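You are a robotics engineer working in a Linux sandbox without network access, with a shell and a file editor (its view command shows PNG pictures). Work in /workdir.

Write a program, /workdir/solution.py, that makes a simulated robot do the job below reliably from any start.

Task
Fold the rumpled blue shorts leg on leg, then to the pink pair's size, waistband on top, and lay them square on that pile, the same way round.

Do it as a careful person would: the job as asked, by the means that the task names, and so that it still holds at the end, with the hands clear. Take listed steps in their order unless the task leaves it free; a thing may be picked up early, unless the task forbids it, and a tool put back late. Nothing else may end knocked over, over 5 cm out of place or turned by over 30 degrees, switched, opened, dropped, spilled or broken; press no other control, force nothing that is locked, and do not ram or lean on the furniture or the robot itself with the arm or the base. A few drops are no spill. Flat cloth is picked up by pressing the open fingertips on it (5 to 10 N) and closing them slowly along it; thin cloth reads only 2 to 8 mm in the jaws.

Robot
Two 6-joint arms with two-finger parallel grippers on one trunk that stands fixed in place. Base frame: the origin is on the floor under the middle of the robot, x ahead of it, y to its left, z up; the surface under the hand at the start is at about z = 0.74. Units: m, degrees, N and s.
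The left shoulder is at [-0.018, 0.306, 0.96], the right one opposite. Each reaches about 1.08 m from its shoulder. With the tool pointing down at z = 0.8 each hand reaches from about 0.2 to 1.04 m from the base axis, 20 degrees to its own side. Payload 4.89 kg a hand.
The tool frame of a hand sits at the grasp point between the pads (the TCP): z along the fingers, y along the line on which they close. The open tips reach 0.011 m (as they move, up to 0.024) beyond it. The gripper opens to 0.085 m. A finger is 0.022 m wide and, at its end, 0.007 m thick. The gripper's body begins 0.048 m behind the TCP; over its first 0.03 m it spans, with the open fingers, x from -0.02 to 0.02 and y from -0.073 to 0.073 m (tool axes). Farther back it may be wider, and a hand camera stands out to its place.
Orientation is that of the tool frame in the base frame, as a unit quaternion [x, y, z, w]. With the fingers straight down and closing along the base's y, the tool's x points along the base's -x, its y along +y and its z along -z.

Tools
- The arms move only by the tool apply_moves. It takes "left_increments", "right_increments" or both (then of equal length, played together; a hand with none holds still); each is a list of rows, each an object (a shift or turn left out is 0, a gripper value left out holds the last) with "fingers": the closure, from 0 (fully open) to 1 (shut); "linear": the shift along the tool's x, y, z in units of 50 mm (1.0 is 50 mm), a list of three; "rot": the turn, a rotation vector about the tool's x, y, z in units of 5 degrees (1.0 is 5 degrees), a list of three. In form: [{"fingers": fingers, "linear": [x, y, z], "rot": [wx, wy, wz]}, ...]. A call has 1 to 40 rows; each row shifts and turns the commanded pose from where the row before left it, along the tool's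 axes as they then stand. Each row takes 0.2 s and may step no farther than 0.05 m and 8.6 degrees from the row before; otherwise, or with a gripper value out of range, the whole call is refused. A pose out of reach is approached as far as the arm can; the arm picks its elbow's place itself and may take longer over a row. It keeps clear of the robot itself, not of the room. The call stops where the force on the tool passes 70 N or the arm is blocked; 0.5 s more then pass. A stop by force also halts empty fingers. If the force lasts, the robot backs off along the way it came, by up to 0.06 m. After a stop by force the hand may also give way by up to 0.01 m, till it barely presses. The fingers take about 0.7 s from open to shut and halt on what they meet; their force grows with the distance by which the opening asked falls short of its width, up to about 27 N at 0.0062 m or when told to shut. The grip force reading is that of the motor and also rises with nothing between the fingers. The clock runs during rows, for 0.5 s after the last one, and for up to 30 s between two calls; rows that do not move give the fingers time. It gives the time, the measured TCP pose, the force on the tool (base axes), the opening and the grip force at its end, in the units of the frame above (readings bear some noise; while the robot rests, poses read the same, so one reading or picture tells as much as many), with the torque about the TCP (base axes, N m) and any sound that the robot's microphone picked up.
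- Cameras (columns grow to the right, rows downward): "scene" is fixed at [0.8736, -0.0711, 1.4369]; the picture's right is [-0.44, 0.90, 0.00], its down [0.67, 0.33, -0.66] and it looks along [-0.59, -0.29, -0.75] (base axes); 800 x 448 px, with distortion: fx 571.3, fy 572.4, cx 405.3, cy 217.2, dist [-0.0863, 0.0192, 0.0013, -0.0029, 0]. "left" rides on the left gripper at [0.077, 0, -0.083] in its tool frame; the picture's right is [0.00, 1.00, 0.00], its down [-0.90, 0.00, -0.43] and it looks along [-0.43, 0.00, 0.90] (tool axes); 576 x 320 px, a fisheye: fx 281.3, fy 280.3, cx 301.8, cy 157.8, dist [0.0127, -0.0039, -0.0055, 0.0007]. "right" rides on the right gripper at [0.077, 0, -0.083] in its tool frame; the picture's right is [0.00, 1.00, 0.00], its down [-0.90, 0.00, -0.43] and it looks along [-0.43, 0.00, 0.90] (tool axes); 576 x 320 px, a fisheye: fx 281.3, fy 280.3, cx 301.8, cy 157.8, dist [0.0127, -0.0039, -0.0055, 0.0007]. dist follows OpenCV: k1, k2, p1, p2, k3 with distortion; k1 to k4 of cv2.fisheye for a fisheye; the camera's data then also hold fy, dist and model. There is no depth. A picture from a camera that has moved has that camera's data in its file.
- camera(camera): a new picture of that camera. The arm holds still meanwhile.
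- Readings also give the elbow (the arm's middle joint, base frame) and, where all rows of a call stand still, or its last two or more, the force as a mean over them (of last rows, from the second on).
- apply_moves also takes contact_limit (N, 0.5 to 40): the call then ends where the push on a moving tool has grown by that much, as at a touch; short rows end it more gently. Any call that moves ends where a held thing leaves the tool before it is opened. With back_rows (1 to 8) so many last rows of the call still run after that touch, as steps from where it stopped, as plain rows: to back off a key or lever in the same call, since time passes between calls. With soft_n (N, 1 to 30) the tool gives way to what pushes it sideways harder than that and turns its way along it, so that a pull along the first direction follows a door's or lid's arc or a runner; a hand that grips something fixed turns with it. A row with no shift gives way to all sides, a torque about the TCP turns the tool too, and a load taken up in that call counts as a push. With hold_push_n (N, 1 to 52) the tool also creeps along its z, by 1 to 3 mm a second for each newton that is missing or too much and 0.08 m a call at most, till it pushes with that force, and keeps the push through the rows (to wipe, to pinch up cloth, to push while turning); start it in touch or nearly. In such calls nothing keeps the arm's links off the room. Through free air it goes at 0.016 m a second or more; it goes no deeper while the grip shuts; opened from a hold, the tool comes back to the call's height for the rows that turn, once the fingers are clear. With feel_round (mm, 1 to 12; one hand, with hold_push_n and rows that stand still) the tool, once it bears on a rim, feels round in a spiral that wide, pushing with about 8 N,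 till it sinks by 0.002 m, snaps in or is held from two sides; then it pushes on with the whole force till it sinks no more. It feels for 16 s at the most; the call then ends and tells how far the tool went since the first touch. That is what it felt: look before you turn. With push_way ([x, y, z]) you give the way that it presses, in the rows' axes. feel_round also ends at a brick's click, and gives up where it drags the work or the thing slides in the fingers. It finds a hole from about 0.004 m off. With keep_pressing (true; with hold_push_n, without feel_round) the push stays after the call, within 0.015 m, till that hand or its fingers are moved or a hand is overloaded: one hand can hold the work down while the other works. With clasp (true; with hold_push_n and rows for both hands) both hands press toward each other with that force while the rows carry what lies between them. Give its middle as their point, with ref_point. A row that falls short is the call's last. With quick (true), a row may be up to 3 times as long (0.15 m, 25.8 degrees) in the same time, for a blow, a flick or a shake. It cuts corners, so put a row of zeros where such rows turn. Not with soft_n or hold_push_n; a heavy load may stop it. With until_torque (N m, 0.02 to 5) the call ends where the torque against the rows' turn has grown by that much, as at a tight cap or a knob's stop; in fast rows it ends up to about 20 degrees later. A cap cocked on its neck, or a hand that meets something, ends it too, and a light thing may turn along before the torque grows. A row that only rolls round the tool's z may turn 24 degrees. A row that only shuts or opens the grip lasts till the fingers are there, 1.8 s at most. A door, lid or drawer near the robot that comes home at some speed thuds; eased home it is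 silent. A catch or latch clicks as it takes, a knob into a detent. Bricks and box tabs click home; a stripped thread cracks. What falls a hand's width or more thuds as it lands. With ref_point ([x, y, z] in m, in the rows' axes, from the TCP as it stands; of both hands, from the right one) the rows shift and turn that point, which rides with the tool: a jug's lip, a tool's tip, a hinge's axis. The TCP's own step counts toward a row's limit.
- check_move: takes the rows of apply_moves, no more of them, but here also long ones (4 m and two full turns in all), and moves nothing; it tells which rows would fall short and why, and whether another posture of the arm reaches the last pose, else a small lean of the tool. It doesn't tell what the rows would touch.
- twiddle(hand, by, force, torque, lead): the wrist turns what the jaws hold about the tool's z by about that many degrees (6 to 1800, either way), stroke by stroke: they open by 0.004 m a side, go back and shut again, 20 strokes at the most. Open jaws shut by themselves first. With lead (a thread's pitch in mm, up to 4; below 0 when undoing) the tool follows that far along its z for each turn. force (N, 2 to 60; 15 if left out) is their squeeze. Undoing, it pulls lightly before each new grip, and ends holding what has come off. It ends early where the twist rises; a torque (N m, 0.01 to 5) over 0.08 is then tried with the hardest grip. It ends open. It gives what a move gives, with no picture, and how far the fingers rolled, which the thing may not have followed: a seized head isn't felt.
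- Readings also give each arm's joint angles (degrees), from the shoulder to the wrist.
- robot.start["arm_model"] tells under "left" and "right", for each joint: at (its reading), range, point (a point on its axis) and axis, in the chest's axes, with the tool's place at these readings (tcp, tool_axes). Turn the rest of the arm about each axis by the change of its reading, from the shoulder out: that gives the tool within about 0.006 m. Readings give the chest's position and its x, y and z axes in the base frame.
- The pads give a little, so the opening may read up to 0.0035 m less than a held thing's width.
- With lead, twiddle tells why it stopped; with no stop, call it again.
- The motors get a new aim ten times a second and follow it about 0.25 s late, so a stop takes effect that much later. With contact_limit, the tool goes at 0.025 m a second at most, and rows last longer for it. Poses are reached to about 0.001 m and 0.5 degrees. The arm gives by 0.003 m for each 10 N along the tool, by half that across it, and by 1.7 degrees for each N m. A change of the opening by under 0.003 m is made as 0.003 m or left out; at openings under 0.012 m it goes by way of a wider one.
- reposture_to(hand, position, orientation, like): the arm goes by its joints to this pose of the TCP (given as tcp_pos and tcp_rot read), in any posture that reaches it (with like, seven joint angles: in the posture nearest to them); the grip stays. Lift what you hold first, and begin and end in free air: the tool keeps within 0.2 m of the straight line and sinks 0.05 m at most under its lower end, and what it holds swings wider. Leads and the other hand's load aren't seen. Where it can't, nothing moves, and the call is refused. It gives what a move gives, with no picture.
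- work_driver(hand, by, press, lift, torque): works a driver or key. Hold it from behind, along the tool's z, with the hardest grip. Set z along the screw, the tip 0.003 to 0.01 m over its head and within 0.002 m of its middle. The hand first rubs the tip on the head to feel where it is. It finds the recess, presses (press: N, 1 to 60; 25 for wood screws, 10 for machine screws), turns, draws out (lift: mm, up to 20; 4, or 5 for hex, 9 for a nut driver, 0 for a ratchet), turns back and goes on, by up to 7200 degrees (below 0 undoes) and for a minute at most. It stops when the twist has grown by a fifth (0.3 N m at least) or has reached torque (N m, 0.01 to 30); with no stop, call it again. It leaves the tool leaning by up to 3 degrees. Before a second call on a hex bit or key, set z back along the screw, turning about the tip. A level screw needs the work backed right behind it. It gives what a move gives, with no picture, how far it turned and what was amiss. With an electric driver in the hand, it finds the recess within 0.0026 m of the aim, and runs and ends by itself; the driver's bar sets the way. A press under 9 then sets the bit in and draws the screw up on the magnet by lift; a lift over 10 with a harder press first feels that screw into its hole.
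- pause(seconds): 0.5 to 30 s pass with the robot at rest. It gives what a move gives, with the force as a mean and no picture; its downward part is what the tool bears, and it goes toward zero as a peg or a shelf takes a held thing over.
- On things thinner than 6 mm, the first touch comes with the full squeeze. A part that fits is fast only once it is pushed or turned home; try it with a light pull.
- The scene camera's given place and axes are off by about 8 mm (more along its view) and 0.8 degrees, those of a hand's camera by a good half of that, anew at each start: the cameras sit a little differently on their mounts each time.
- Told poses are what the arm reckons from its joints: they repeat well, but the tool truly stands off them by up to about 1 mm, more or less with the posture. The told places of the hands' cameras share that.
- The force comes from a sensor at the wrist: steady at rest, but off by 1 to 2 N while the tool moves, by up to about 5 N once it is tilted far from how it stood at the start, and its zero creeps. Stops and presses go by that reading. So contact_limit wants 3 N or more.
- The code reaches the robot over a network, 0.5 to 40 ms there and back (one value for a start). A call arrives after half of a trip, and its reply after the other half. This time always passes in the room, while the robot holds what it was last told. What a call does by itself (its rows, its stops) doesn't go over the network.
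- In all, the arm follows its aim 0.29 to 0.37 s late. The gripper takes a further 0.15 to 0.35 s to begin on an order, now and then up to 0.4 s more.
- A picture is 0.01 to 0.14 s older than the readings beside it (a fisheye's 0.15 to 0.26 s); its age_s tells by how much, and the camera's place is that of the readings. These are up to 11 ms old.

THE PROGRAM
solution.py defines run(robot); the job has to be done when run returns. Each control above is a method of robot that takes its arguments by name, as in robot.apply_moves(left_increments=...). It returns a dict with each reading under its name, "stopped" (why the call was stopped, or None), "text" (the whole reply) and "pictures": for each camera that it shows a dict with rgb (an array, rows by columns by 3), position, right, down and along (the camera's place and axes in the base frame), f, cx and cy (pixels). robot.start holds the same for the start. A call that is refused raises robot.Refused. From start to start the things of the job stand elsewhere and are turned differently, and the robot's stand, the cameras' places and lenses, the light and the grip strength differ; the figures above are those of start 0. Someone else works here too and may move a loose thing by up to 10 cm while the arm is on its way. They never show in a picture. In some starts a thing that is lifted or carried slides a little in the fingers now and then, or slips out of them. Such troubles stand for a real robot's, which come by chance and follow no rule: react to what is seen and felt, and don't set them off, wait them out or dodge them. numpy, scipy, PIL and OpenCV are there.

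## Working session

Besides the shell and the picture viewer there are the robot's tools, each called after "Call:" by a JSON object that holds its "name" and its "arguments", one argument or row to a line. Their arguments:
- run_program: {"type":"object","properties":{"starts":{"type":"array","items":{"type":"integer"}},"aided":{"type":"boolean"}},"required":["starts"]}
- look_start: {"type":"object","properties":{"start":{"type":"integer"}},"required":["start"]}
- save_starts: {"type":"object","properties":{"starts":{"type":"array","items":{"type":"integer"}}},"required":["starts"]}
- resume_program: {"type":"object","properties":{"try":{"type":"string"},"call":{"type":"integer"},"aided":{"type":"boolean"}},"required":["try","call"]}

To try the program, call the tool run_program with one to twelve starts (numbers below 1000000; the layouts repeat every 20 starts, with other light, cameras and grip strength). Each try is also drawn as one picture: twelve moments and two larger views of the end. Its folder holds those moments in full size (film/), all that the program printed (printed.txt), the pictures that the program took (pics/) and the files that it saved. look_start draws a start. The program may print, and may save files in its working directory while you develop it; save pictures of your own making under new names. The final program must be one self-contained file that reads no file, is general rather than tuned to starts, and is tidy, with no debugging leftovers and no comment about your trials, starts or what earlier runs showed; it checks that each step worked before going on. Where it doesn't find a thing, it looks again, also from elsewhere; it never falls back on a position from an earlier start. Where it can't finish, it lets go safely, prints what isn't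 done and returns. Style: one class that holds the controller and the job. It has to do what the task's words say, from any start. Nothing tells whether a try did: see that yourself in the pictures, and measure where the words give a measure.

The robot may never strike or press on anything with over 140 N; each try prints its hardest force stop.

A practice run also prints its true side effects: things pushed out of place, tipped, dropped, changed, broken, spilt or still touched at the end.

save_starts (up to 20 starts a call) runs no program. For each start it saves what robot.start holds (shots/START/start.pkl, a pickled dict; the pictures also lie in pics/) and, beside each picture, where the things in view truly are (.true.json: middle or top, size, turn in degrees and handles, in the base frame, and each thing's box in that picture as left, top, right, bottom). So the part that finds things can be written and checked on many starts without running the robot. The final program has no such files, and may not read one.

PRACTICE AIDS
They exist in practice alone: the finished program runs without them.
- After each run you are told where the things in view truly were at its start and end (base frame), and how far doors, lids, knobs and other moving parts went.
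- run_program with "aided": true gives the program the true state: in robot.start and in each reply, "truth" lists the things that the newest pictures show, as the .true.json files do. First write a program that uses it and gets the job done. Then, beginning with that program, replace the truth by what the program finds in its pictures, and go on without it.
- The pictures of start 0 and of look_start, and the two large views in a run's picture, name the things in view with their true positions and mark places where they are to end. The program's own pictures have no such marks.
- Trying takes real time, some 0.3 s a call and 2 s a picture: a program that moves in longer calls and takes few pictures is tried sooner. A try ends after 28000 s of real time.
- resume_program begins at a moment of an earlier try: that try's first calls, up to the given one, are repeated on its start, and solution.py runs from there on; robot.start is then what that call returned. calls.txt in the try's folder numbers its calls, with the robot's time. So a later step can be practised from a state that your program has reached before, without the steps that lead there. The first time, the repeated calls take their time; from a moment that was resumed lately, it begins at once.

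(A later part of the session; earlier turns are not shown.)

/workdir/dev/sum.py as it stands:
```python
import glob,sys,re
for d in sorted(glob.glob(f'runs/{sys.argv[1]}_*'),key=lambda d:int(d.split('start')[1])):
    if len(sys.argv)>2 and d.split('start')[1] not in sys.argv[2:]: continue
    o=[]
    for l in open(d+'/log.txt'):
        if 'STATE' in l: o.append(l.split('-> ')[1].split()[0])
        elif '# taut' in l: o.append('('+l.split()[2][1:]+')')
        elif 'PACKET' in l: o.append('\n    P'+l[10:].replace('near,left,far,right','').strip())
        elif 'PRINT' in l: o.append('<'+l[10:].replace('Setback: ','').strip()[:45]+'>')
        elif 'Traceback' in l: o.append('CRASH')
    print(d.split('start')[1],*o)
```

Call:
{"name": "run_program", "arguments": {
  "starts": [0,1,2,3,5,6,7,9,11,12,16,18],
  "aided": true
}}

```text
start 0: the program ran to its end; ended at 394 s after 184 calls; force stops 0; side effects: none; picture: runs/034_start0/film.png
truly, at the start (base frame, m): blue shorts middle [0.58, -0.301, 0.762], its own corners (two of the hem, then the upper outer ends) [[0.577, -0.32, 0.741], [0.613, -0.212, 0.741], [0.501, -0.314, 0.778], [0.668, -0.246, 0.741]], the middle of its top edge [0.614, -0.246, 0.741], 28% lying open; white miniature middle [0.569, 0.107, 0.768], turned -84.0 degrees; teal miniature middle [0.505, 0.107, 0.768], turned -86.0 degrees; orange miniature middle [0.633, 0.107, 0.768], turned -95.0 degrees; folded pink shorts middle [0.522, -0.766, 0.764], turned -89.0 degrees; red miniature middle [0.569, 0.171, 0.768], turned -89.0 degrees; purple miniature middle [0.505, 0.171, 0.768], turned -91.0 degrees; folded grey shorts middle [0.504, -0.781, 0.748], turned -91.0 degrees; blue miniature middle [0.633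, 0.171, 0.768], turned -87.0 degrees; ribboned lid middle [0.402, 0.17, 0.769], turned 0.0 degrees; pink miniature middle [0.569, 0.235, 0.768], turned -94.0 degrees; yellow miniature middle [0.505, 0.235, 0.768], turned -96.0 degrees; green miniature middle [0.633, 0.235, 0.768], turned -92.0 degrees
truly, at the end (base frame, m): blue shorts middle [0.554, -0.269, 0.745], its own corners (two of the hem, then the upper outer ends) [[0.755, -0.551, 0.744], [0.735, -0.086, 0.741], [0.327, -0.077, 0.757], [0.323, -0.444, 0.761]], the middle of its top edge [0.321, -0.269, 0.755], 88% lying open; teal miniature middle [0.505, 0.107, 0.768], turned -86.0 degrees; ribboned lid middle [0.402, 0.17, 0.769], turned 0.0 degrees; white miniature middle [0.569, 0.107, 0.768], turned -84.0 degrees; purple miniature middle [0.505, 0.171, 0.768], turned -91.0 degrees; folded grey shorts middle [0.504, -0.76, 0.748], turned -91.0 degrees; folded pink shorts middle [0.52, -0.761, 0.764], turned -90.0 degrees; red miniature middle [0.569, 0.171, 0.768], turned -89.0 degrees; orange miniature middle [0.633, 0.107, 0.768], turned -95.0 degrees; yellow miniature middle [0.505, 0.235, 0.768], turned -96.0 degrees; blue miniature middle [0.633, 0.171, 0.768], turned -87.0 degrees; pink miniature middle [0.569, 0.235, 0.768], turned -94.0 degrees

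start 1: the program ran to its end; ended at 346 s after 157 calls; force stops 0; side effects: none; picture: runs/034_start1/film.png
truly, at the start (base frame, m): blue shorts middle [0.495, -0.09, 0.762], its own corners (two of the hem, then the upper outer ends) [[0.492, -0.109, 0.741], [0.53, -0.002, 0.741], [0.416, -0.102, 0.778], [0.584, -0.036, 0.741]], the middle of its top edge [0.53, -0.036, 0.741], 28% lying open; folded pink shorts middle [0.422, -0.566, 0.764], turned -89.0 degrees; folded grey shorts middle [0.404, -0.58, 0.748], turned -91.0 degrees; orange miniature middle [0.533, 0.307, 0.768], turned -95.0 degrees; white miniature middle [0.469, 0.307, 0.768], turned -84.0 degrees; teal miniature middle [0.405, 0.307, 0.768], turned -86.0 degrees; blue miniature middle [0.533, 0.371, 0.768], turned -87.0 degrees; red miniature middle [0.469, 0.371, 0.768], turned -89.0 degrees
truly, at the end (base frame, m): blue shorts middle [0.515, -0.068, 0.746], its own corners (two of the hem, then the upper outer ends) [[0.737, 0.181, 0.742], [0.763, -0.325, 0.747], [0.309, -0.213, 0.763], [0.303, 0.078, 0.757]], the middle of its top edge [0.302, -0.032, 0.748], 86% lying open; teal miniature middle [0.405, 0.307, 0.768], turned -86.0 degrees; white miniature middle [0.469, 0.307, 0.768], turned -84.0 degrees; ribboned lid middle [0.302, 0.37, 0.769], turned 0.0 degrees; purple miniature middle [0.405, 0.371, 0.768], turned -91.0 degrees; orange miniature middle [0.533, 0.307, 0.768], turned -95.0 degrees; red miniature middle [0.469, 0.371, 0.768], turned -89.0 degrees; folded pink shorts middle [0.422, -0.566, 0.764], turned -89.0 degrees; folded grey shorts middle [0.404, -0.58, 0.748], turned -91.0 degrees; blue miniature middle [0.533, 0.371,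 0.768], turned -87.0 degrees; yellow miniature middle [0.405, 0.435, 0.768], turned -96.0 degrees; pink miniature middle [0.469, 0.435, 0.768], turned -94.0 degrees; green miniature middle [0.533, 0.435, 0.768], turned -92.0 degrees

start 2: the program ran to its end; ended at 213 s after 98 calls; force stops 0; side effects: none; picture: runs/034_start2/film.png
truly, at the start (base frame, m): blue shorts middle [0.498, -0.071, 0.762], its own corners (two of the hem, then the upper outer ends) [[0.49, -0.089, 0.741], [0.55, 0.008, 0.741], [0.418, -0.067, 0.778], [0.595, -0.037, 0.741]], the middle of its top edge [0.542, -0.026, 0.741], 28% lying open; white miniature middle [0.519, 0.307, 0.768], turned -84.0 degrees; orange miniature middle [0.583, 0.307, 0.768], turned -95.0 degrees; teal miniature middle [0.455, 0.307, 0.768], turned -86.0 degrees; folded pink shorts middle [0.472, -0.566, 0.764], turned -89.0 degrees; red miniature middle [0.519, 0.371, 0.768], turned -89.0 degrees; blue miniature middle [0.583, 0.371, 0.768], turned -87.0 degrees; purple miniature middle [0.455, 0.371, 0.768], turned -91.0 degrees; folded grey shorts middle [0.454, -0.58, 0.748], turned -91.0 degrees; ribboned lid middle [0.352, 0.37, 0.769], turned 0.0 degrees; pink miniature middle [0.519, 0.435, 0.768], turned -94.0 degrees; green miniature middle [0.583, 0.435, 0.768], turned -92.0 degrees; yellow miniature middle [0.455, 0.435, 0.768], turned -96.0 degrees
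truly, at the end (base frame, m): blue shorts middle [0.455, -0.544, 0.783], its own corners (two of the hem, then the upper outer ends) [[0.512, -0.688, 0.793], [0.517, -0.727, 0.785], [0.601, -0.589, 0.8], [0.61, -0.559, 0.784]], the middle of its top edge [0.598, -0.423, 0.791], 31% lying open; folded pink shorts middle [0.472, -0.566, 0.764], turned -89.0 degrees; purple miniature middle [0.455, 0.371, 0.768], turned -91.0 degrees; folded grey shorts middle [0.454, -0.58, 0.748], turned -91.0 degrees; yellow miniature middle [0.455, 0.435, 0.768], turned -96.0 degrees; ribboned lid middle [0.352, 0.37, 0.769], turned 0.0 degrees; red miniature middle [0.519, 0.371, 0.768], turned -89.0 degrees; pink miniature middle [0.519, 0.435, 0.768], turned -94.0 degrees; teal miniature middle [0.455, 0.307, 0.768], turned -86.0 degrees; white miniature middle [0.519, 0.307, 0.768], turned -84.0 degrees; blue miniature middle [0.583, 0.371, 0.768], turned -87.0 degrees; green miniature middle [0.583, 0.435, 0.768], turned -92.0 degrees; orange miniature middle [0.583, 0.307, 0.768], turned -95.0 degrees

start 3: the program ran to its end; ended at 210 s after 104 calls; force stops 0; side effects: none; picture: runs/034_start3/film.png
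truly, at the start (base frame, m): blue shorts middle [0.509, -0.177, 0.762], its own corners (two of the hem, then the upper outer ends) [[0.503, -0.196, 0.741], [0.553, -0.093, 0.741], [0.429, -0.18, 0.778], [0.603, -0.134, 0.741]], the middle of its top edge [0.549, -0.127, 0.741], 28% lying open; white miniature middle [0.569, 0.207, 0.768], turned -84.0 degrees; teal miniature middle [0.505, 0.207, 0.768], turned -86.0 degrees; folded pink shorts middle [0.522, -0.666, 0.764], turned -89.0 degrees; orange miniature middle [0.633, 0.207, 0.768], turned -95.0 degrees; folded grey shorts middle [0.504, -0.68, 0.748], turned -91.0 degrees; red miniature middle [0.569, 0.271, 0.768], turned -89.0 degrees; purple miniature middle [0.505, 0.271, 0.768], turned -91.0 degrees; blue miniature middle [0.633, 0.271, 0.768], turned -87.0 degrees; ribboned lid middle [0.402, 0.27, 0.769], turned 0.0 degrees; pink miniature middle [0.569, 0.335, 0.768], turned -94.0 degrees; yellow miniature middle [0.505, 0.335, 0.768], turned -96.0 degrees; green miniature middle [0.633, 0.335, 0.768], turned -92.0 degrees
truly, at the end (base frame, m): blue shorts middle [0.508, -0.641, 0.784], its own corners (two of the hem, then the upper outer ends) [[0.577, -0.783, 0.798], [0.562, -0.811, 0.784], [0.646, -0.69, 0.803], [0.663, -0.672, 0.776]], the middle of its top edge [0.661, -0.52, 0.79], 31% lying open; folded pink shorts middle [0.522, -0.662, 0.764], turned -89.0 degrees; ribboned lid middle [0.402, 0.27, 0.769], turned 0.0 degrees; folded grey shorts middle [0.504, -0.66, 0.748], turned -92.0 degrees; purple miniature middle [0.505, 0.271, 0.768], turned -91.0 degrees; yellow miniature middle [0.505, 0.335, 0.768], turned -96.0 degrees; teal miniature middle [0.505, 0.207, 0.768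], turned -86.0 degrees; red miniature middle [0.569, 0.271, 0.768], turned -89.0 degrees; pink miniature middle [0.569, 0.335, 0.768], turned -94.0 degrees; white miniature middle [0.569, 0.207, 0.768], turned -84.0 degrees; blue miniature middle [0.633, 0.271, 0.768], turned -87.0 degrees; green miniature middle [0.633, 0.335, 0.768], turned -92.0 degrees

start 5: the program ran to its end; ended at 367 s after 173 calls; force stops 1, the hardest at 70 N; side effects: none; picture: runs/034_start5/film.png
truly, at the start (base frame, m): blue shorts middle [0.63, -0.298, 0.762], its own corners (two of the hem, then the upper outer ends) [[0.623, -0.317, 0.741], [0.678, -0.217, 0.741], [0.55, -0.298, 0.778], [0.726, -0.259, 0.741]], the middle of its top edge [0.672, -0.25, 0.741], 28% lying open; folded pink shorts middle [0.572, -0.716, 0.764], turned -89.0 degrees; folded grey shorts middle [0.554, -0.731, 0.748], turned -91.0 degrees; teal miniature middle [0.555, 0.157, 0.768], turned -86.0 degrees; ribboned lid middle [0.452, 0.22, 0.769], turned 0.0 degrees; white miniature middle [0.619, 0.157, 0.768], turned -84.0 degrees; purple miniature middle [0.555, 0.221, 0.768], turned -91.0 degrees; red miniature middle [0.619, 0.221, 0.768], turned -89.0 degrees; orange miniature middle [0.683, 0.157, 0.768], turned -95.0 degrees; yellow miniature middle [0.555, 0.285, 0.768], turned -96.0 degrees; blue miniature middle [0.683, 0.221, 0.768], turned -87.0 degrees
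truly, at the end (base frame, m): blue shorts middle [0.545, -0.267, 0.752], its own corners (two of the hem, then the upper outer ends) [[0.496, 0.018, 0.742], [0.777, -0.42, 0.741], [0.442, -0.5, 0.769], [0.634, -0.272, 0.784]], the middle of its top edge [0.562, -0.398, 0.751], 54% lying open; teal miniature middle [0.555, 0.157, 0.768], turned -86.0 degrees; ribboned lid middle [0.452, 0.22, 0.769], turned 0.0 degrees; white miniature middle [0.619, 0.157, 0.768], turned -84.0 degrees; folded grey shorts middle [0.555, -0.713, 0.748], turned -92.0 degrees; folded pink shorts middle [0.572, -0.713, 0.764], turned -90.0 degrees; purple miniature middle [0.555, 0.221, 0.768], turned -91.0 degrees; orange miniature middle [0.683, 0.157, 0.768], turned -95.0 degrees; red miniature middle [0.619, 0.221, 0.768], turned -89.0 degrees; yellow miniature middle [0.555, 0.285, 0.768], turned -96.0 degrees; blue miniature middle [0.683, 0.221, 0.768], turned -87.0 degrees; pink miniature middle [0.619, 0.285, 0.768], turned -94.0 degrees; green miniature middle [0.683, 0.285, 0.768], turned -92.0 degrees

start 6: the program ran to its end; ended at 180 s after 83 calls; force stops 0; side effects: none; picture: runs/034_start6/film.png
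truly, at the start (base frame, m): blue shorts middle [0.515, 0.039, 0.762], its own corners (two of the hem, then the upper outer ends) [[0.511, 0.02, 0.741], [0.554, 0.125, 0.741], [0.436, 0.031, 0.778], [0.606, 0.088, 0.741]], the middle of its top edge [0.552, 0.091, 0.741], 28% lying open; orange miniature middle [0.533, 0.507, 0.768], turned -95.0 degrees; white miniature middle [0.469, 0.507, 0.768], turned -84.0 degrees; blue miniature middle [0.533, 0.571, 0.768], turned -87.0 degrees; teal miniature middle [0.405, 0.507, 0.768], turned -86.0 degrees; red miniature middle [0.469, 0.571, 0.768], turned -89.0 degrees; folded pink shorts middle [0.422, -0.366, 0.764], turned -89.0 degrees; purple miniature middle [0.405, 0.571, 0.768], turned -91.0 degrees; green miniature middle [0.533, 0.635, 0.768], turned -92.0 degrees; folded grey shorts middle [0.404, -0.381, 0.748], turned -91.0 degrees; pink miniature middle [0.469, 0.635, 0.768], turned -94.0 degrees
truly, at the end (base frame, m): blue shorts middle [0.402, -0.345, 0.784], its own corners (two of the hem, then the upper outer ends) [[0.465, -0.5, 0.8], [0.432, -0.5, 0.773], [0.538, -0.384, 0.805], [0.563, -0.375, 0.784]], the middle of its top edge [0.546, -0.22, 0.786], 29% lying open; folded pink shorts middle [0.422, -0.366, 0.764], turned -89.0 degrees; folded grey shorts middle [0.404, -0.381, 0.748], turned -91.0 degrees; red miniature middle [0.469, 0.571, 0.768], turned -89.0 degrees; pink miniature middle [0.469, 0.635, 0.768], turned -94.0 degrees; purple miniature middle [0.405, 0.571, 0.768], turned -91.0 degrees; yellow miniature middle [0.405, 0.635, 0.768], turned -96.0 degrees; blue miniature middle [0.533, 0.571, 0.768], turned -87.0 degrees; green miniature middle [0.533, 0.635, 0.768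], turned -92.0 degrees; white miniature middle [0.469, 0.507, 0.768], turned -84.0 degrees; teal miniature middle [0.405, 0.507, 0.768], turned -86.0 degrees; ribboned lid middle [0.302, 0.57, 0.769], turned 0.0 degrees; orange miniature middle [0.533, 0.507, 0.768], turned -95.0 degrees

start 7: the program ran to its end; ended at 205 s after 103 calls; force stops 0; side effects: none; picture: runs/034_start7/film.png
truly, at the start (base frame, m): blue shorts middle [0.664, 0.021, 0.762], its own corners (two of the hem, then the upper outer ends) [[0.653, 0.005, 0.741], [0.731, 0.088, 0.741], [0.587, 0.042, 0.778], [0.767, 0.034, 0.741]], the middle of its top edge [0.717, 0.056, 0.741], 28% lying open; folded pink shorts middle [0.622, -0.466, 0.764], turned -89.0 degrees; folded grey shorts middle [0.604, -0.481, 0.748], turned -91.0 degrees; teal miniature middle [0.605, 0.407, 0.768], turned -86.0 degrees; white miniature middle [0.669, 0.407, 0.768], turned -84.0 degrees; ribboned lid middle [0.502, 0.47, 0.769], turned 0.0 degrees; orange miniature middle [0.733, 0.407, 0.768], turned -95.0 degrees; purple miniature middle [0.605, 0.471, 0.768], turned -91.0 degrees
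truly, at the end (base frame, m): blue shorts middle [0.6, -0.436, 0.785], its own corners (two of the hem, then the upper outer ends) [[0.712, -0.55, 0.779], [0.672, -0.611, 0.786], [0.733, -0.483, 0.815], [0.727, -0.457, 0.773]], the middle of its top edge [0.757, -0.333, 0.79], 31% lying open; folded pink shorts middle [0.621, -0.46, 0.764], turned -90.0 degrees; ribboned lid middle [0.502, 0.47, 0.769], turned 0.0 degrees; folded grey shorts middle [0.605, -0.461, 0.748], turned -91.0 degrees; purple miniature middle [0.605, 0.471, 0.768], turned -91.0 degrees; yellow miniature middle [0.605, 0.535, 0.768], turned -96.0 degrees; teal miniature middle [0.605, 0.407, 0.768], turned -86.0 degrees

start 9: the program ran to its end; ended at 364 s after 165 calls; force stops 0; side effects: none; picture: runs/034_start9/film.png
truly, at the start (base frame, m): blue shorts middle [0.622, 0.051, 0.762], its own corners (two of the hem, then the upper outer ends) [[0.622, 0.031, 0.741], [0.645, 0.142, 0.741], [0.546, 0.028, 0.778], [0.703, 0.115, 0.741]], the middle of its top edge [0.649, 0.108, 0.741], 28% lying open; folded pink shorts middle [0.572, -0.416, 0.764], turned -89.0 degrees; orange miniature middle [0.683, 0.457, 0.768], turned -95.0 degrees; folded grey shorts middle [0.554, -0.431, 0.748], turned -91.0 degrees; white miniature middle [0.619, 0.457, 0.768], turned -84.0 degrees; teal miniature middle [0.555, 0.457, 0.768], turned -86.0 degrees; blue miniature middle [0.683, 0.521, 0.768], turned -87.0 degrees; red miniature middle [0.619, 0.521, 0.768], turned -89.0 degrees; purple miniature middle [0.555, 0.521, 0.768], turned -91.0 degrees; green miniature middle [0.683, 0.585, 0.768], turned -92.0 degrees; ribboned lid middle [0.452, 0.52, 0.769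], turned 0.0 degrees; pink miniature middle [0.619, 0.585, 0.768], turned -94.0 degrees; yellow miniature middle [0.555, 0.585, 0.768], turned -96.0 degrees
truly, at the end (base frame, m): blue shorts middle [0.775, 0.1, 0.749], its own corners (two of the hem, then the upper outer ends) [[0.615, 0.33, 0.768], [0.615, 0.31, 0.744], [0.758, -0.14, 0.747], [0.747, -0.116, 0.775]], the middle of its top edge [0.926, -0.105, 0.767], 46% lying open; white miniature middle [0.619, 0.457, 0.768], turned -84.0 degrees; orange miniature middle [0.683, 0.457, 0.768], turned -95.0 degrees; teal miniature middle [0.555, 0.457, 0.768], turned -86.0 degrees

start 11: the program ran to its end; ended at 338 s after 155 calls; force stops 0; side effects: none; picture: runs/034_start11/film.png
truly, at the start (base frame, m): blue shorts middle [0.576, -0.175, 0.762], its own corners (two of the hem, then the upper outer ends) [[0.568, -0.193, 0.741], [0.632, -0.099, 0.741], [0.497, -0.167, 0.778], [0.676, -0.146, 0.741]], the middle of its top edge [0.624, -0.132, 0.741], 28% lying open; folded pink shorts middle [0.572, -0.666, 0.764], turned -89.0 degrees; teal miniature middle [0.555, 0.207, 0.768], turned -86.0 degrees; folded grey shorts middle [0.554, -0.681, 0.748], turned -91.0 degrees; white miniature middle [0.619, 0.207, 0.768], turned -84.0 degrees; orange miniature middle [0.683, 0.207, 0.768], turned -95.0 degrees; purple miniature middle [0.555, 0.271, 0.768], turned -91.0 degrees; red miniature middle [0.619, 0.271, 0.768], turned -89.0 degrees; ribboned lid middle [0.452, 0.27, 0.769], turned 0.0 degrees; blue miniature middle [0.683, 0.271, 0.768], turned -87.0 degrees; yellow miniature middle [0.555, 0.335, 0.768], turned -96.0 degrees; pink miniature middle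 [0.619, 0.335, 0.768], turned -94.0 degrees; green miniature middle [0.683, 0.335, 0.768], turned -92.0 degrees
truly, at the end (base frame, m): blue shorts middle [0.557, -0.648, 0.783], its own corners (two of the hem, then the upper outer ends) [[0.652, -0.791, 0.777], [0.609, -0.816, 0.78], [0.698, -0.691, 0.807], [0.702, -0.681, 0.773]], the middle of its top edge [0.707, -0.529, 0.786], 31% lying open; folded pink shorts middle [0.572, -0.663, 0.764], turned -90.0 degrees; ribboned lid middle [0.452, 0.27, 0.769], turned 0.0 degrees; folded grey shorts middle [0.555, -0.662, 0.748], turned -91.0 degrees; purple miniature middle [0.555, 0.271, 0.768], turned -91.0 degrees; yellow miniature middle [0.555, 0.335, 0.768], turned -96.0 degrees; teal miniature middle [0.555, 0.207, 0.768], turned -86.0 degrees; red miniature middle [0.619, 0.271, 0.768], turned -89.0 degrees; pink miniature middle [0.619, 0.335, 0.768], turned -94.0 degrees; white miniature middle [0.619, 0.207, 0.768], turned -84.0 degrees

start 12: the program ran to its end; ended at 220 s after 99 calls; force stops 0; side effects: none; picture: runs/034_start12/film.png
truly, at the start (base frame, m): blue shorts middle [0.546, 0.003, 0.762], its own corners (two of the hem, then the upper outer ends) [[0.544, -0.017, 0.741], [0.574, 0.093, 0.741], [0.469, -0.016, 0.778], [0.63, 0.063, 0.741]], the middle of its top edge [0.576, 0.059, 0.741], 28% lying open; white miniature middle [0.569, 0.407, 0.768], turned -84.0 degrees; teal miniature middle [0.505, 0.407, 0.768], turned -86.0 degrees; orange miniature middle [0.633, 0.407, 0.768], turned -95.0 degrees; red miniature middle [0.569, 0.471, 0.768], turned -89.0 degrees; purple miniature middle [0.505, 0.471, 0.768], turned -91.0 degrees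; blue miniature middle [0.633, 0.471, 0.768], turned -87.0 degrees; folded pink shorts middle [0.522, -0.466, 0.764], turned -89.0 degrees; ribboned lid middle [0.402, 0.47, 0.769], turned 0.0 degrees; folded grey shorts middle [0.504, -0.481, 0.748], turned -91.0 degrees; pink miniature middle [0.569, 0.535, 0.768], turned -94.0 degrees; yellow miniature middle [0.505, 0.535, 0.768], turned -96.0 degrees; green miniature middle [0.633, 0.535, 0.768], turned -92.0 degrees
truly, at the end (base frame, m): blue shorts middle [0.508, -0.447, 0.783], its own corners (two of the hem, then the upper outer ends) [[0.559, -0.597, 0.793], [0.532, -0.614, 0.778], [0.652, -0.492, 0.803], [0.665, -0.492, 0.784]], the middle of its top edge [0.662, -0.328, 0.783], 30% lying open; folded pink shorts middle [0.522, -0.466, 0.764], turned -89.0 degrees; ribboned lid middle [0.402, 0.47, 0.769], turned 0.0 degrees; folded grey shorts middle [0.504, -0.481, 0.748], turned -91.0 degrees; purple miniature middle [0.505, 0.471, 0.768], turned -91.0 degrees; yellow miniature middle [0.505, 0.535, 0.768], turned -96.0 degrees; teal miniature middle [0.505, 0.407, 0.768], turned -86.0 degrees; red miniature middle [0.569, 0.471, 0.768], turned -89.0 degrees; pink miniature middle [0.569, 0.535, 0.768], turned -94.0 degrees; white miniature middle [0.569, 0.407, 0.768], turned -84.0 degrees; blue miniature middle [0.633, 0.471, 0.768], turned -87.0 degrees; green miniature middle [0.633, 0.535, 0.768], turned -92.0 degrees

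start 16: the program ran to its end; ended at 343 s after 158 calls; force stops 0; side effects: none; picture: runs/034_start16/film.png
truly, at the start (base frame, m): blue shorts middle [0.469, -0.177, 0.762], its own corners (two of the hem, then the upper outer ends) [[0.468, -0.197, 0.741], [0.495, -0.086, 0.741], [0.392, -0.197, 0.778], [0.552, -0.115, 0.741]], the middle of its top edge [0.498, -0.12, 0.741], 28% lying open; folded pink shorts middle [0.422, -0.666, 0.764], turned -89.0 degrees; folded grey shorts middle [0.404, -0.68, 0.748], turned -91.0 degrees; white miniature middle [0.469, 0.207, 0.768], turned -84.0 degrees; orange miniature middle [0.533, 0.207, 0.768], turned -95.0 degrees; teal miniature middle [0.405, 0.207, 0.768], turned -86.0 degrees
truly, at the end (base frame, m): blue shorts middle [0.525, -0.151, 0.746], its own corners (two of the hem, then the upper outer ends) [[0.747, 0.084, 0.75], [0.768, -0.336, 0.751], [0.299, -0.343, 0.748], [0.308, 0.004, 0.761]], the middle of its top edge [0.295, -0.179, 0.748], 84% lying open; teal miniature middle [0.405, 0.207, 0.768], turned -86.0 degrees; white miniature middle [0.469, 0.207, 0.768], turned -84.0 degrees; ribboned lid middle [0.302, 0.27, 0.769], turned 0.0 degrees; purple miniature middle [0.405, 0.271, 0.768], turned -91.0 degrees; orange miniature middle [0.533, 0.207, 0.768], turned -95.0 degrees; red miniature middle [0.469, 0.271, 0.768], turned -89.0 degrees; folded pink shorts middle [0.422, -0.666, 0.764], turned -89.0 degrees; folded grey shorts middle [0.404, -0.68, 0.748], turned -91.0 degrees; blue miniature middle [0.533, 0.271, 0.768], turned -87.0 degrees; yellow miniature middle [0.405, 0.335, 0.768], turned -96.0 degrees; pink miniature middle [0.469, 0.335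, 0.768], turned -94.0 degrees; green miniature middle [0.533, 0.335, 0.768], turned -92.0 degrees

start 18: the program ran to its end; ended at 432 s after 208 calls; force stops 0; side effects: none; picture: runs/034_start18/film.png
truly, at the start (base frame, m): blue shorts middle [0.738, 0.023, 0.762], its own corners (two of the hem, then the upper outer ends) [[0.735, 0.004, 0.741], [0.773, 0.111, 0.741], [0.659, 0.011, 0.778], [0.827, 0.077, 0.741]], the middle of its top edge [0.773, 0.077, 0.741], 28% lying open; folded pink shorts middle [0.722, -0.466, 0.764], turned -89.0 degrees; folded grey shorts middle [0.704, -0.481, 0.748], turned -91.0 degrees; ribboned lid middle [0.602, 0.47, 0.769], turned 0.0 degrees; teal miniature middle [0.705, 0.407, 0.768], turned -86.0 degrees
truly, at the end (base frame, m): blue shorts middle [0.76, 0.016, 0.748], its own corners (two of the hem, then the upper outer ends) [[0.979, -0.125, 0.75], [0.963, 0.192, 0.742], [0.542, 0.193, 0.766], [0.555, -0.123, 0.779]], the middle of its top edge [0.518, 0.019, 0.75], 77% lying open; teal miniature middle [0.705, 0.407, 0.768], turned -86.0 degrees; ribboned lid middle [0.602, 0.47, 0.769], turned 0.0 degrees; white miniature middle [0.769, 0.407, 0.768], turned -84.0 degrees; purple miniature middle [0.705, 0.471, 0.768], turned -91.0 degrees; orange miniature middle [0.833, 0.407, 0.768], turned -95.0 degrees; red miniature middle [0.769, 0.471, 0.768], turned -89.0 degrees; folded pink shorts middle [0.722, -0.466, 0.764], turned -89.0 degrees; folded grey shorts middle [0.704, -0.481, 0.748], turned -91.0 degrees; yellow miniature middle [0.705, 0.535, 0.768], turned -96.0 degrees; blue miniature middle [0.833, 0.471, 0.768], turned -87.0 degrees; pink miniature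 middle [0.769, 0.535, 0.768], turned -94.0 degrees
```

```bash
cd /workdir && python3 dev/sum.py 034 && SZ=330 PAT='v*strip,v*end' COLS=6 python3 dev/rows.py 034 && cat dev/rows.py
```

```text
0 heap (.317) waist (.327) flat strip strip <a pinch caught too little cloth> strip 
    P1.73  [ 20.  -0.  12. -20.] size [0.304 0.284] apart 0.0115 creases 25 t 225.0 heap (.464) heap (.639) waist (.328) <Not done: the blue shorts do not lie neatly f>
1 heap (.309) waist (.309) waist (.308) flat badstrip heap heap (.378) heap (.403) waist (.339) waist (.313) <Not done: the blue shorts do not lie neatly f>
2 heap (.319) waist (.330) waist (.322) flat strip 
    P0.78  [ 4.  4.  0. 16.] size [0.274 0.324] apart 0.0056 creases 30 t 212.7 <Done: the blue shorts lie folded on the pile.>
3 heap (.311) waist (.329) flat strip strip 
    P0.63  [-2.  4.  6.  2.] size [0.272 0.306] apart 0.0040 creases 38 t 197.1 
    P0.70  [1. 2. 5. 4.] size [0.274 0.306] apart 0.0039 creases 42 t 210.2 <Done: the blue shorts lie folded on the pile.>
5 heap (.310) waist (.288) flat strip strip 
    P1.27  [-4.  0. 22. -4.] size [0.288 0.3  ] apart 0.0052 creases 22 t 195.0 heap (.379) heap (.377) heap <stopped in row 5 (right hand): the force on t> heap (.490) <Not done: the blue shorts do not lie neatly f>
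6 heap (.310) waist (.343) flat strip 
    P0.53  [ 4.  4.  6. -2.] size [0.278 0.304] apart 0.0035 creases 31 t 180.2 <Done: the blue shorts lie folded on the pile.>
7 heap (.314) waist (.305) flat strip strip 
    P0.78  [14.  8.  6.  4.] size [0.288 0.314] apart 0.0076 creases 39 t 193.4 
    P0.89  [16. 12.  6.  0.] size [0.29  0.314] apart 0.0087 creases 37 t 205.3 <Done: the blue shorts lie folded on the pile.>
9 heap (.315) waist (.342) flat strip 
    P1.22  [10.  6. -6. 22.] size [0.27  0.328] apart 0.0092 creases 42 t 172.4 heap (.504) heap (.662) waist (.333) flat badstrip <Not done: the blue shorts do not lie neatly f>
11 heap (.315) waist (.305) heap (.565) waist (.319) waist (.313) flat strip strip 
    P0.50  [ 2.  0.  1. 13.] size [0.272 0.313] apart 0.0060 creases 30 t 324.4 
    P0.62  [ 4.  0.  1. 15.] size [0.273 0.315] apart 0.0062 creases 35 t 337.9 <Done: the blue shorts lie folded on the pile.>
12 heap (.315) waist (.336) waist (.322) flat strip 
    P0.43  [ 2. -2.  8.  6.] size [0.278 0.308] apart 0.0052 creases 23 t 220.3 <Done: the blue shorts lie folded on the pile.>
16 heap (.318) waist (.328) flat badstrip heap <the cloth slipped out of a hand> heap heap (.567) waist (.319) waist (.331) waist (.326) <Not done: the blue shorts do not lie neatly f>
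18 heap (.312) heap (.391) heap (.445) heap (.395) heap (.279) heap heap (.648) waist (.447) heap (.519) waist (.297) <Not done: the blue shorts do not lie neatly f>
import cv2,glob,sys,numpy as np,os
n=sys.argv[1];sz=int(os.environ.get('SZ',190));pat=os.environ.get('PAT','v*');cols=int(os.environ.get('COLS',0))
ds=[f'runs/{n}_start{s}' for s in sys.argv[2:]] or sorted(glob.glob(f'runs/{n}_*'),key=lambda d:int(d.split('start')[1]))
rows=[]
for d in ds:
    r=[cv2.resize(cv2.imread(f),(sz,sz),interpolation=cv2.INTER_AREA if sz<300 else cv2.INTER_CUBIC) for f in sorted(sum([glob.glob(d+f'/{p}.png') for p in pat.split(',')],[]))]
    for i in (r if cols else r[:1]): cv2.putText(i,d.split('start')[1],(3,16),0,.55,(0,0,255),2)
    if r: rows.append(r)
if cols: a=sum(rows,[]);rows=[a[i:i+cols] for i in range(0,len(a),cols)]
rows=[np.hstack(r) for r in rows];W=max(r.shape[1] for r in rows)
cv2.imwrite(os.environ.get('OUT','dev/m1.png'),np.vstack([np.pad(r,((0,0),(0,W-r.shape[1]),(0,0))) for r in rows]))
```

View /workdir/dev/m1.png

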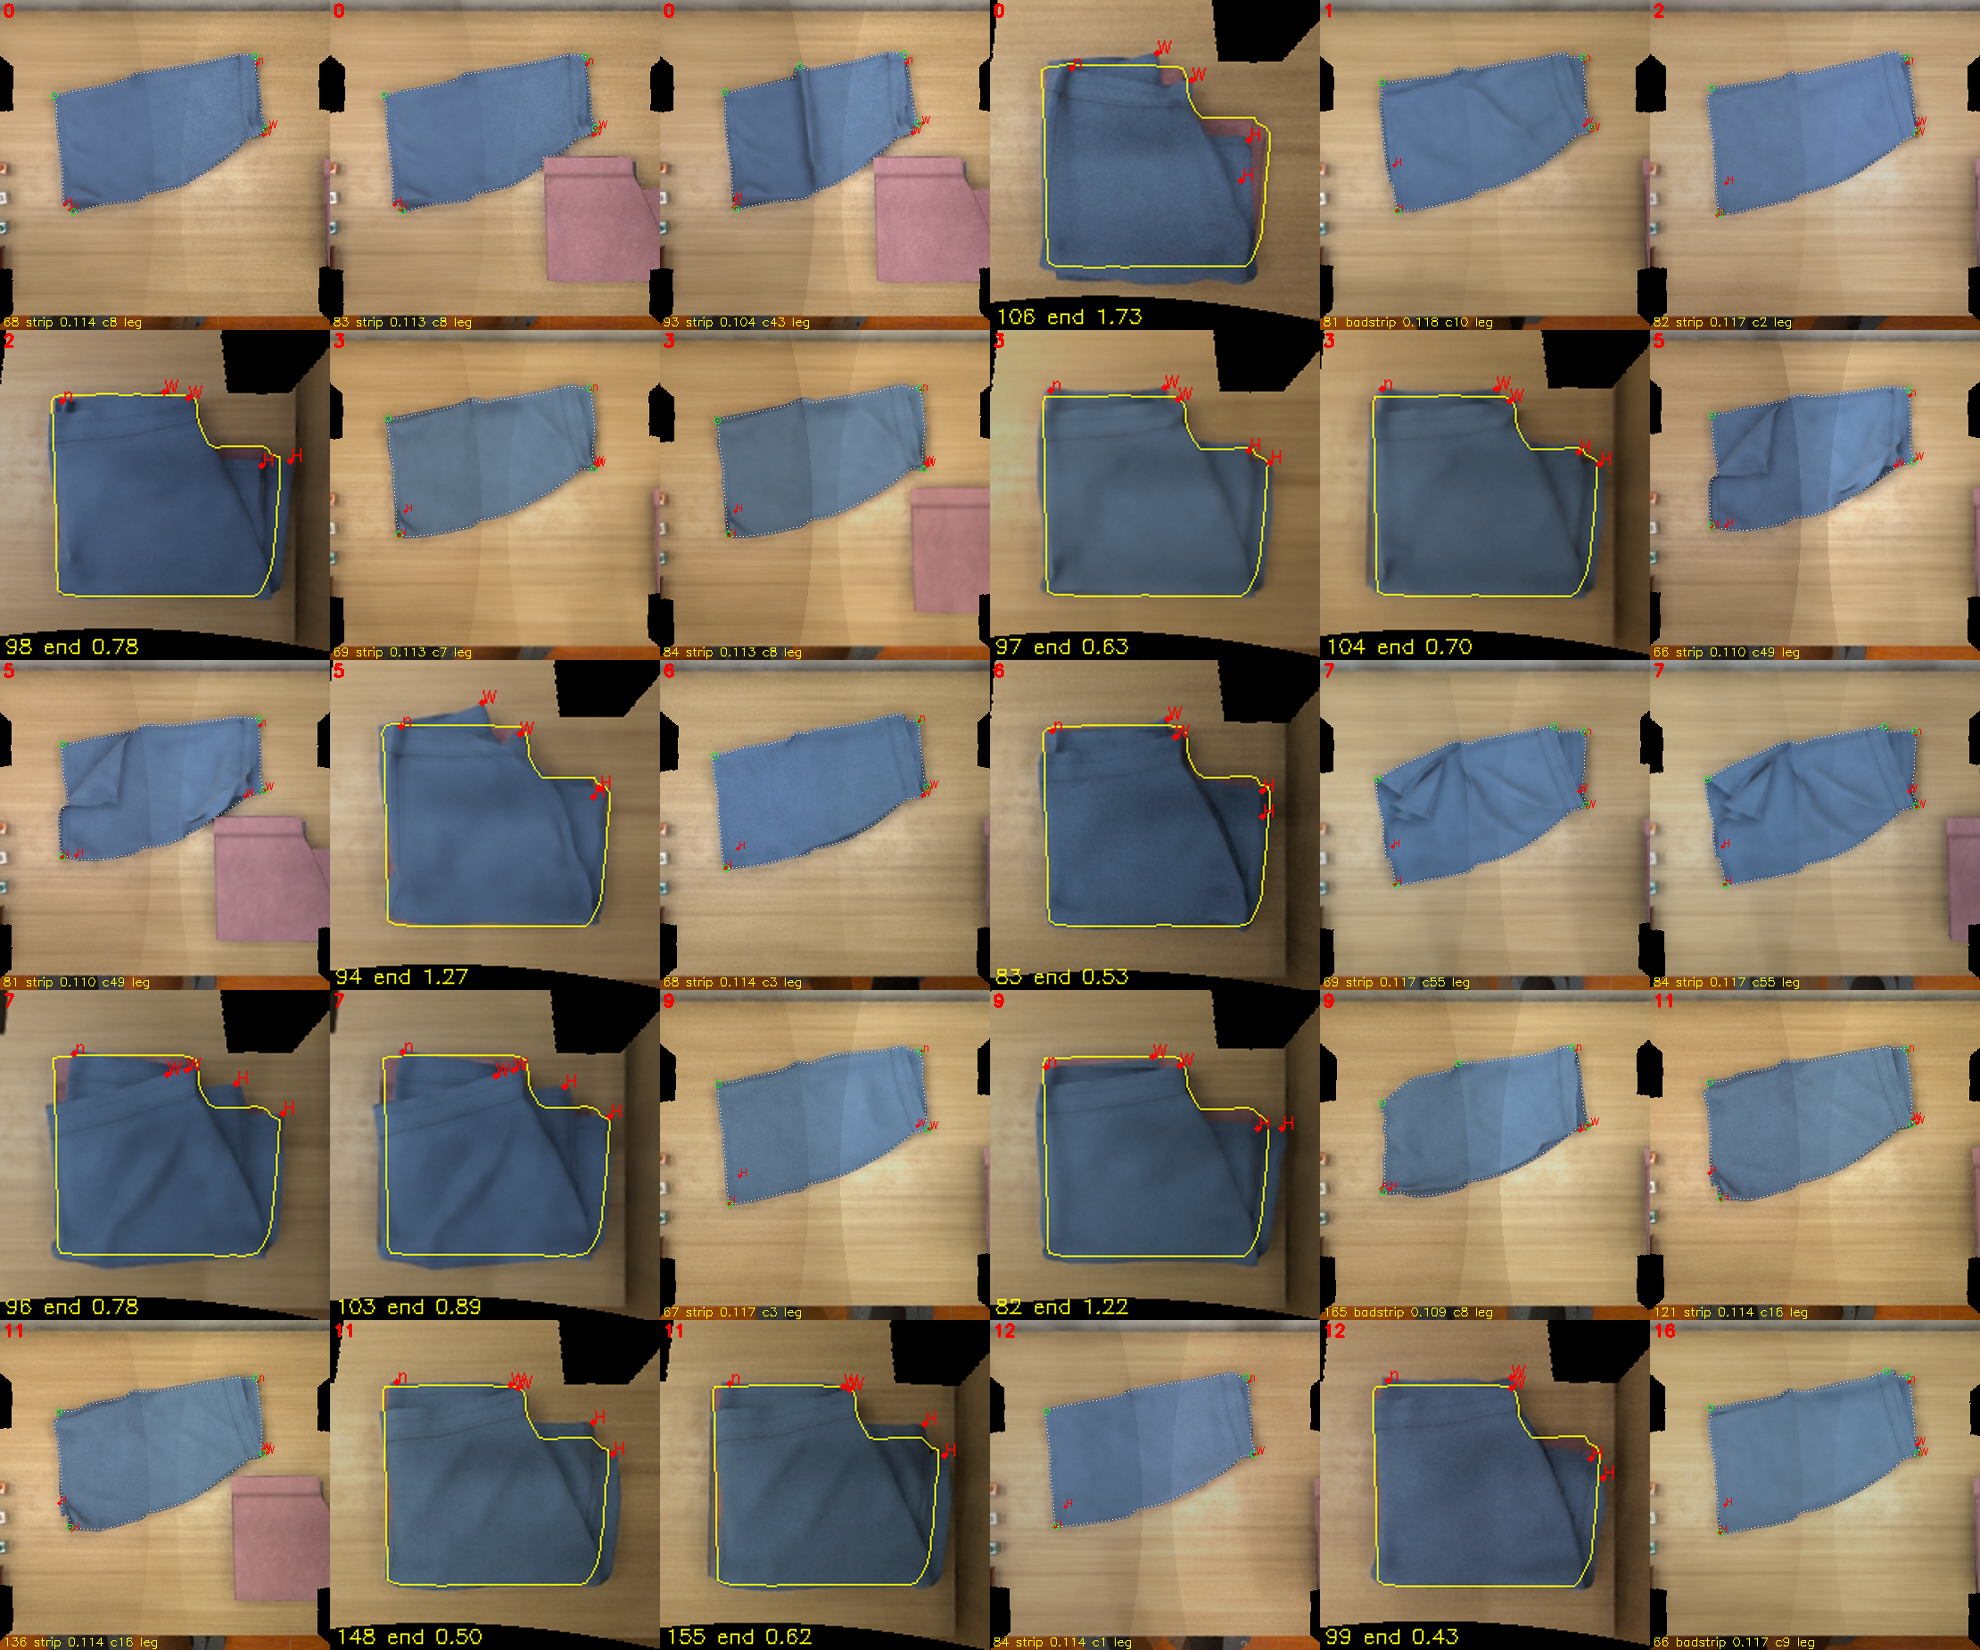

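```bash
cd /workdir && cp dev/main.py dev/main_034.py; for s in 0 2 3 5 6 7 9 11 12; do echo -n "$s: "; grep -B3 PACKET runs/034_start$s/log.txt | grep '^    T' | tail -1 | cut -c1-330; done; ls runs/034_start3/film | tail -4; cat dev/mkdb.py; cat dev/off.py; ls dev
```

```text
0:     T [[0.504, -0.632, 0.777], [0.558, -0.641, 0.783], [0.674, -0.52, 0.775], [0.637, -0.565, 0.787]] [0.654, -0.406, 0.798] 0.3 top 0.818 [[0.637, -0.565, 0.787], [0.662, -0.377, 0.786], [0.372, -0.388, 0.786], [0.385, -0.654, 0.784]]
2:     T [[0.512, -0.688, 0.793], [0.517, -0.727, 0.785], [0.601, -0.589, 0.8], [0.61, -0.559, 0.784]] [0.598, -0.423, 0.791] 0.31 top 0.809 [[0.517, -0.727, 0.785], [0.6, -0.414, 0.779], [0.341, -0.42, 0.786], [0.346, -0.708, 0.787]]
3:     T [[0.577, -0.783, 0.798], [0.562, -0.811, 0.784], [0.646, -0.69, 0.803], [0.663, -0.672, 0.776]] [0.661, -0.52, 0.79] 0.31 top 0.81 [[0.562, -0.811, 0.784], [0.659, -0.514, 0.782], [0.398, -0.511, 0.788], [0.394, -0.802, 0.785]]
5:     T [[0.61, -0.598, 0.776], [0.621, -0.607, 0.801], [0.736, -0.451, 0.77], [0.693, -0.5, 0.779]] [0.704, -0.343, 0.795] 0.3 top 0.812 [[0.617, -0.614, 0.79], [0.706, -0.312, 0.785], [0.461, -0.322, 0.789], [0.458, -0.608, 0.784]]
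6:     T [[0.465, -0.5, 0.8], [0.432, -0.5, 0.773], [0.538, -0.384, 0.805], [0.563, -0.375, 0.784]] [0.546, -0.22, 0.786] 0.29 top 0.813 [[0.465, -0.508, 0.788], [0.543, -0.212, 0.783], [0.292, -0.222, 0.794], [0.288, -0.488, 0.779]]
7:     T [[0.712, -0.55, 0.779], [0.672, -0.611, 0.786], [0.733, -0.483, 0.815], [0.727, -0.457, 0.773]] [0.757, -0.333, 0.79] 0.31 top 0.816 [[0.756, -0.331, 0.78], [0.489, -0.305, 0.797], [0.483, -0.586, 0.789], [0.671, -0.613, 0.773]]
9:     T [[0.606, -0.545, 0.797], [0.606, -0.578, 0.777], [0.691, -0.443, 0.804], [0.702, -0.407, 0.778]] [0.688, -0.264, 0.799] 0.31 top 0.809 [[0.61, -0.575, 0.788], [0.689, -0.259, 0.78], [0.439, -0.268, 0.8], [0.441, -0.558, 0.78]]
11:     T [[0.652, -0.791, 0.777], [0.609, -0.816, 0.78], [0.698, -0.691, 0.807], [0.702, -0.681, 0.773]] [0.707, -0.529, 0.786] 0.31 top 0.812 [[0.647, -0.799, 0.767], [0.707, -0.523, 0.791], [0.444, -0.519, 0.787], [0.445, -0.808, 0.786]]
12:     T [[0.559, -0.597, 0.793], [0.532, -0.614, 0.778], [0.652, -0.492, 0.803], [0.665, -0.492, 0.784]] [0.662, -0.328, 0.783] 0.3 top 0.812 [[0.559, -0.61, 0.793], [0.663, -0.323, 0.791], [0.398, -0.309, 0.789], [0.39, -0.598, 0.79]]
08_143s.png
09_159s.png
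10_196s.png
11_210s.png
import sys,glob,pickle;sys.path.insert(0,'/workdir/dev')
from off import *
from multiprocessing import Pool
def one(d):
    T=truths(d);R=[]
    for n,tag,F in surveys(d):
        if tag=='end' or len(F)<2: continue
        v=M.top_view([load(f) for f in F],.008);s=M.patch(v.blue)
        if not s: continue
        s.creases=M.creased(v,s);s.rgb=np.clip(crop(v.rgb,s.centre,.36),0,255).astype(np.uint8);del s.mask
        R.append((d[5:],n,tag,s,T.get(n,(None,None))))
    return R
if __name__=='__main__':
    with Pool(2) as p: R=sum(p.map(one,sorted(glob.glob(f'runs/{sys.argv[1]}_*'))),[])
    pickle.dump(R,open(f'/tmp/db{sys.argv[1]}.pkl','wb'))
"""offline: load run pictures as main.py picture objects"""
import sys,json,glob,re,ast,cv2,numpy as np
sys.path.insert(0,'/workdir/dev')
import main as M
from types import SimpleNamespace as NS
from scipy.spatial.transform import Rotation as Rot
def mounts(d):
    for l in open(d+'/log.txt'):
        if l.startswith("  # {'left'"): return {h:np.array(v)/1000 for h,v in ast.literal_eval(l[4:]).items()}
    return {h:np.zeros(7) for h in M.HANDS}
def load(f):
    p=NS(**json.load(open(f[:-4]+'.json')));p.rgb=cv2.imread(f)[:,:,::-1].copy()
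    m=mounts(f.split('/pics')[0])['left' if 'left' in f else 'right']
    told=np.column_stack([p.right,p.down,p.along])
    C=np.array([[0,-.9,-.43],[1,0,0],[0,-.43,.9]]);C/=np.linalg.norm(C,axis=0)
    R=told@C.T;tip=np.array(p.position)-R@M.CAMERA
    _,_,z,w=Rot.from_matrix(R*[-1,1,-1]).as_quat()
    pose=np.array([*tip,2*M.heading((w,z)),*M.unit(R[:2,2])*np.degrees(np.arccos(min(-R[2,2],1)))])
    p.axes=told;p.position=np.array(p.position);p.free=M.past_fingers(p,pose)
    return M.trued(p,np.r_[m,0][:7])
def pics(d): return [f for f in sorted(glob.glob(d+'/pics/*.png')) if 'scene' not in f and '/000_' not in f]
def crop(a,c,r):
    i=((np.array(c)-M.GRID[0,0])/M.CELL).round().astype(int);n=int(r/M.CELL)
    a=np.pad(a,[(300,300),(300,300)]+[(0,0)]*(a.ndim-2))
    return a[i[0]+300-n:i[0]+300+n,i[1]+300-n:i[1]+300+n][::-1,::-1]
PILES={0:(.522,-.766),1:(.422,-.566),4:(.422,-.566),17:(.422,-.566),2:(.472,-.566),3:(.522,-.666),5:(.572,-.716),6:(.422,-.366),7:(.622,-.466),8:(.622,-.466),9:(.572,-.416),10:(.572,-.416),11:(.572,-.666),12:(.522,-.466),15:(.522,-.466),13:(.472,-.416),14:(.422,-.616),16:(.422,-.666),18:(.722,-.466),19:(.472,-.666)}
def pile(d): return np.array(PILES[int(d.split('start')[1].split('_')[0])%20])
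def surveys(d):
    """(call number, tag, files) for each shown view"""
    P=pics(d);calls=[int(l[1:l.index(']')]) for l in open(d+'/log.txt') if '] camera' in l and 'scene' not in l]
    F=dict(zip(calls,P))
    for f in sorted(glob.glob(d+'/v*.png')):
        n=int(f.split('/v')[-1][:3]);yield n,f.split('_')[-1][:-4],[F[k] for k in (n-1,n) if k in F]
def truths(d):
    T={};n=0
    for l in open(d+'/log.txt'):
        if l.startswith('['): n=int(re.match(r'\[(\d+)',l)[1])
        if l.startswith('    T'):
            m=re.match(r'    T (\[\[.*?\]\]) (\[.*?\]) (\S+) top (\S+)',l);T[n]=(np.array(eval(m[1])+[eval(m[2])]),float(m[4]))
    return T
build.sh
bx.sh
cdb.py
core.py
dbg.py
e1.py
e10.py
e2.py
e3.py
e4.py
e5.py
e6.py
e7.py
e8.py
e9.py
ed.py
fake.py
fitpair.py
folds.py
geo.py
hang.py
holds.py
j1.py
j2.py
j3.py
j4.py
kin.py
last.py
lib.py
m1.png
m2.png
m3s.py
main.py
main_029.py
main_031.py
main_034.py
mkdb.py
mont.py
o.png
off.py
qdb.py
resume_tail.py
rows.py
spy.py
sum.py
t1.py
t_all.py
t_bear.py
t_dev.py
t_force.py
t_lay.py
v.py
wl.py
x1.py
x2.py
```

View /workdir/runs/034_start3/film.png

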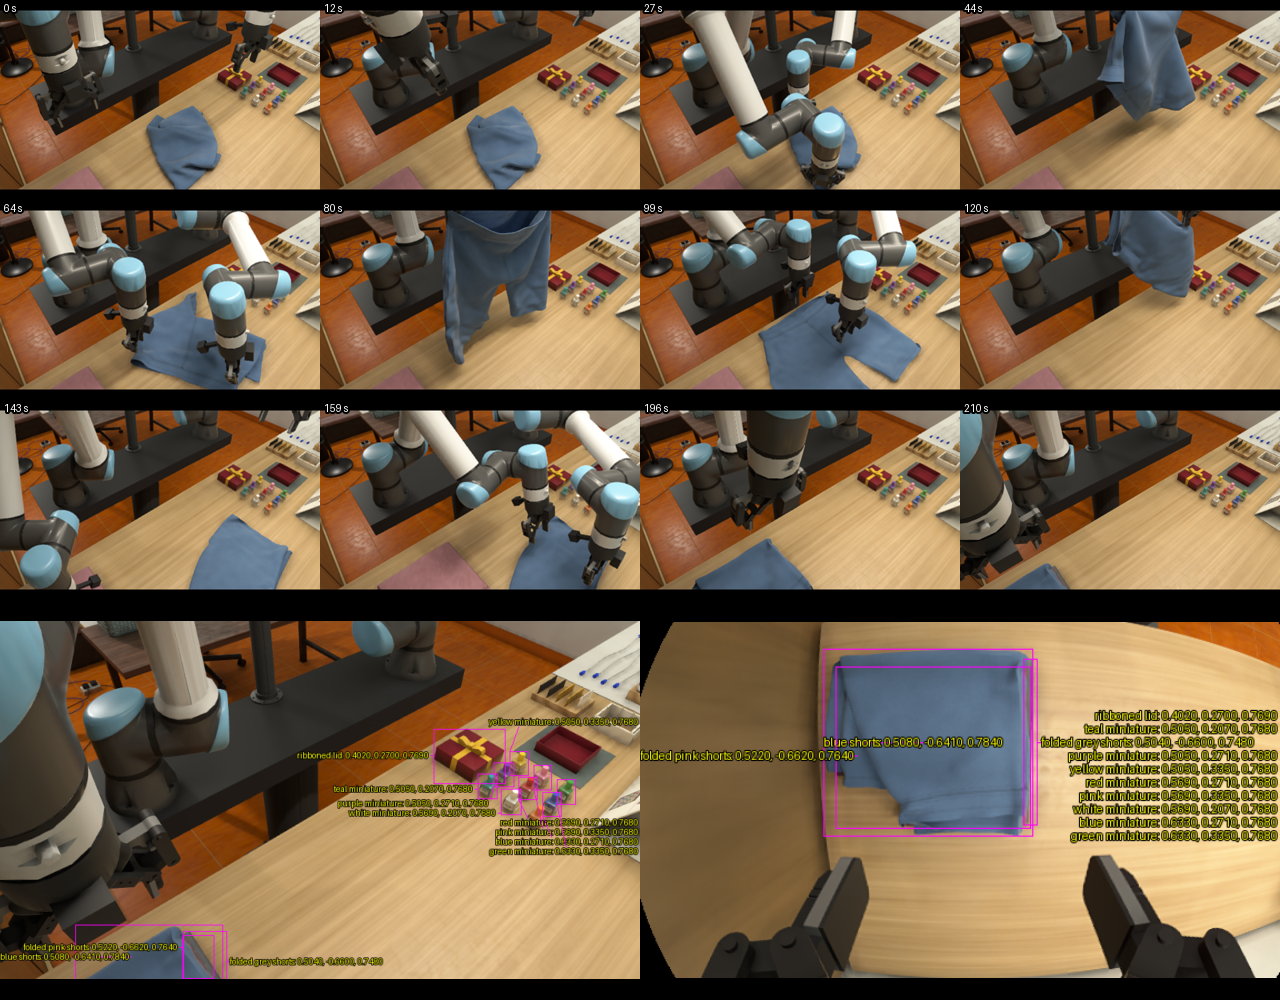

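```bash
cd /workdir && SZ=190 python3 dev/rows.py 034 0 1 5 9 11 16 18 7 && (time python3 dev/mkdb.py 034) 2>&1 | grep real; ls /tmp/db*.pkl
```

```text
real	0m12.493s
/tmp/db.pkl
/tmp/db030.pkl
/tmp/db031.pkl
/tmp/db032.pkl
/tmp/db033.pkl
/tmp/db034.pkl
```

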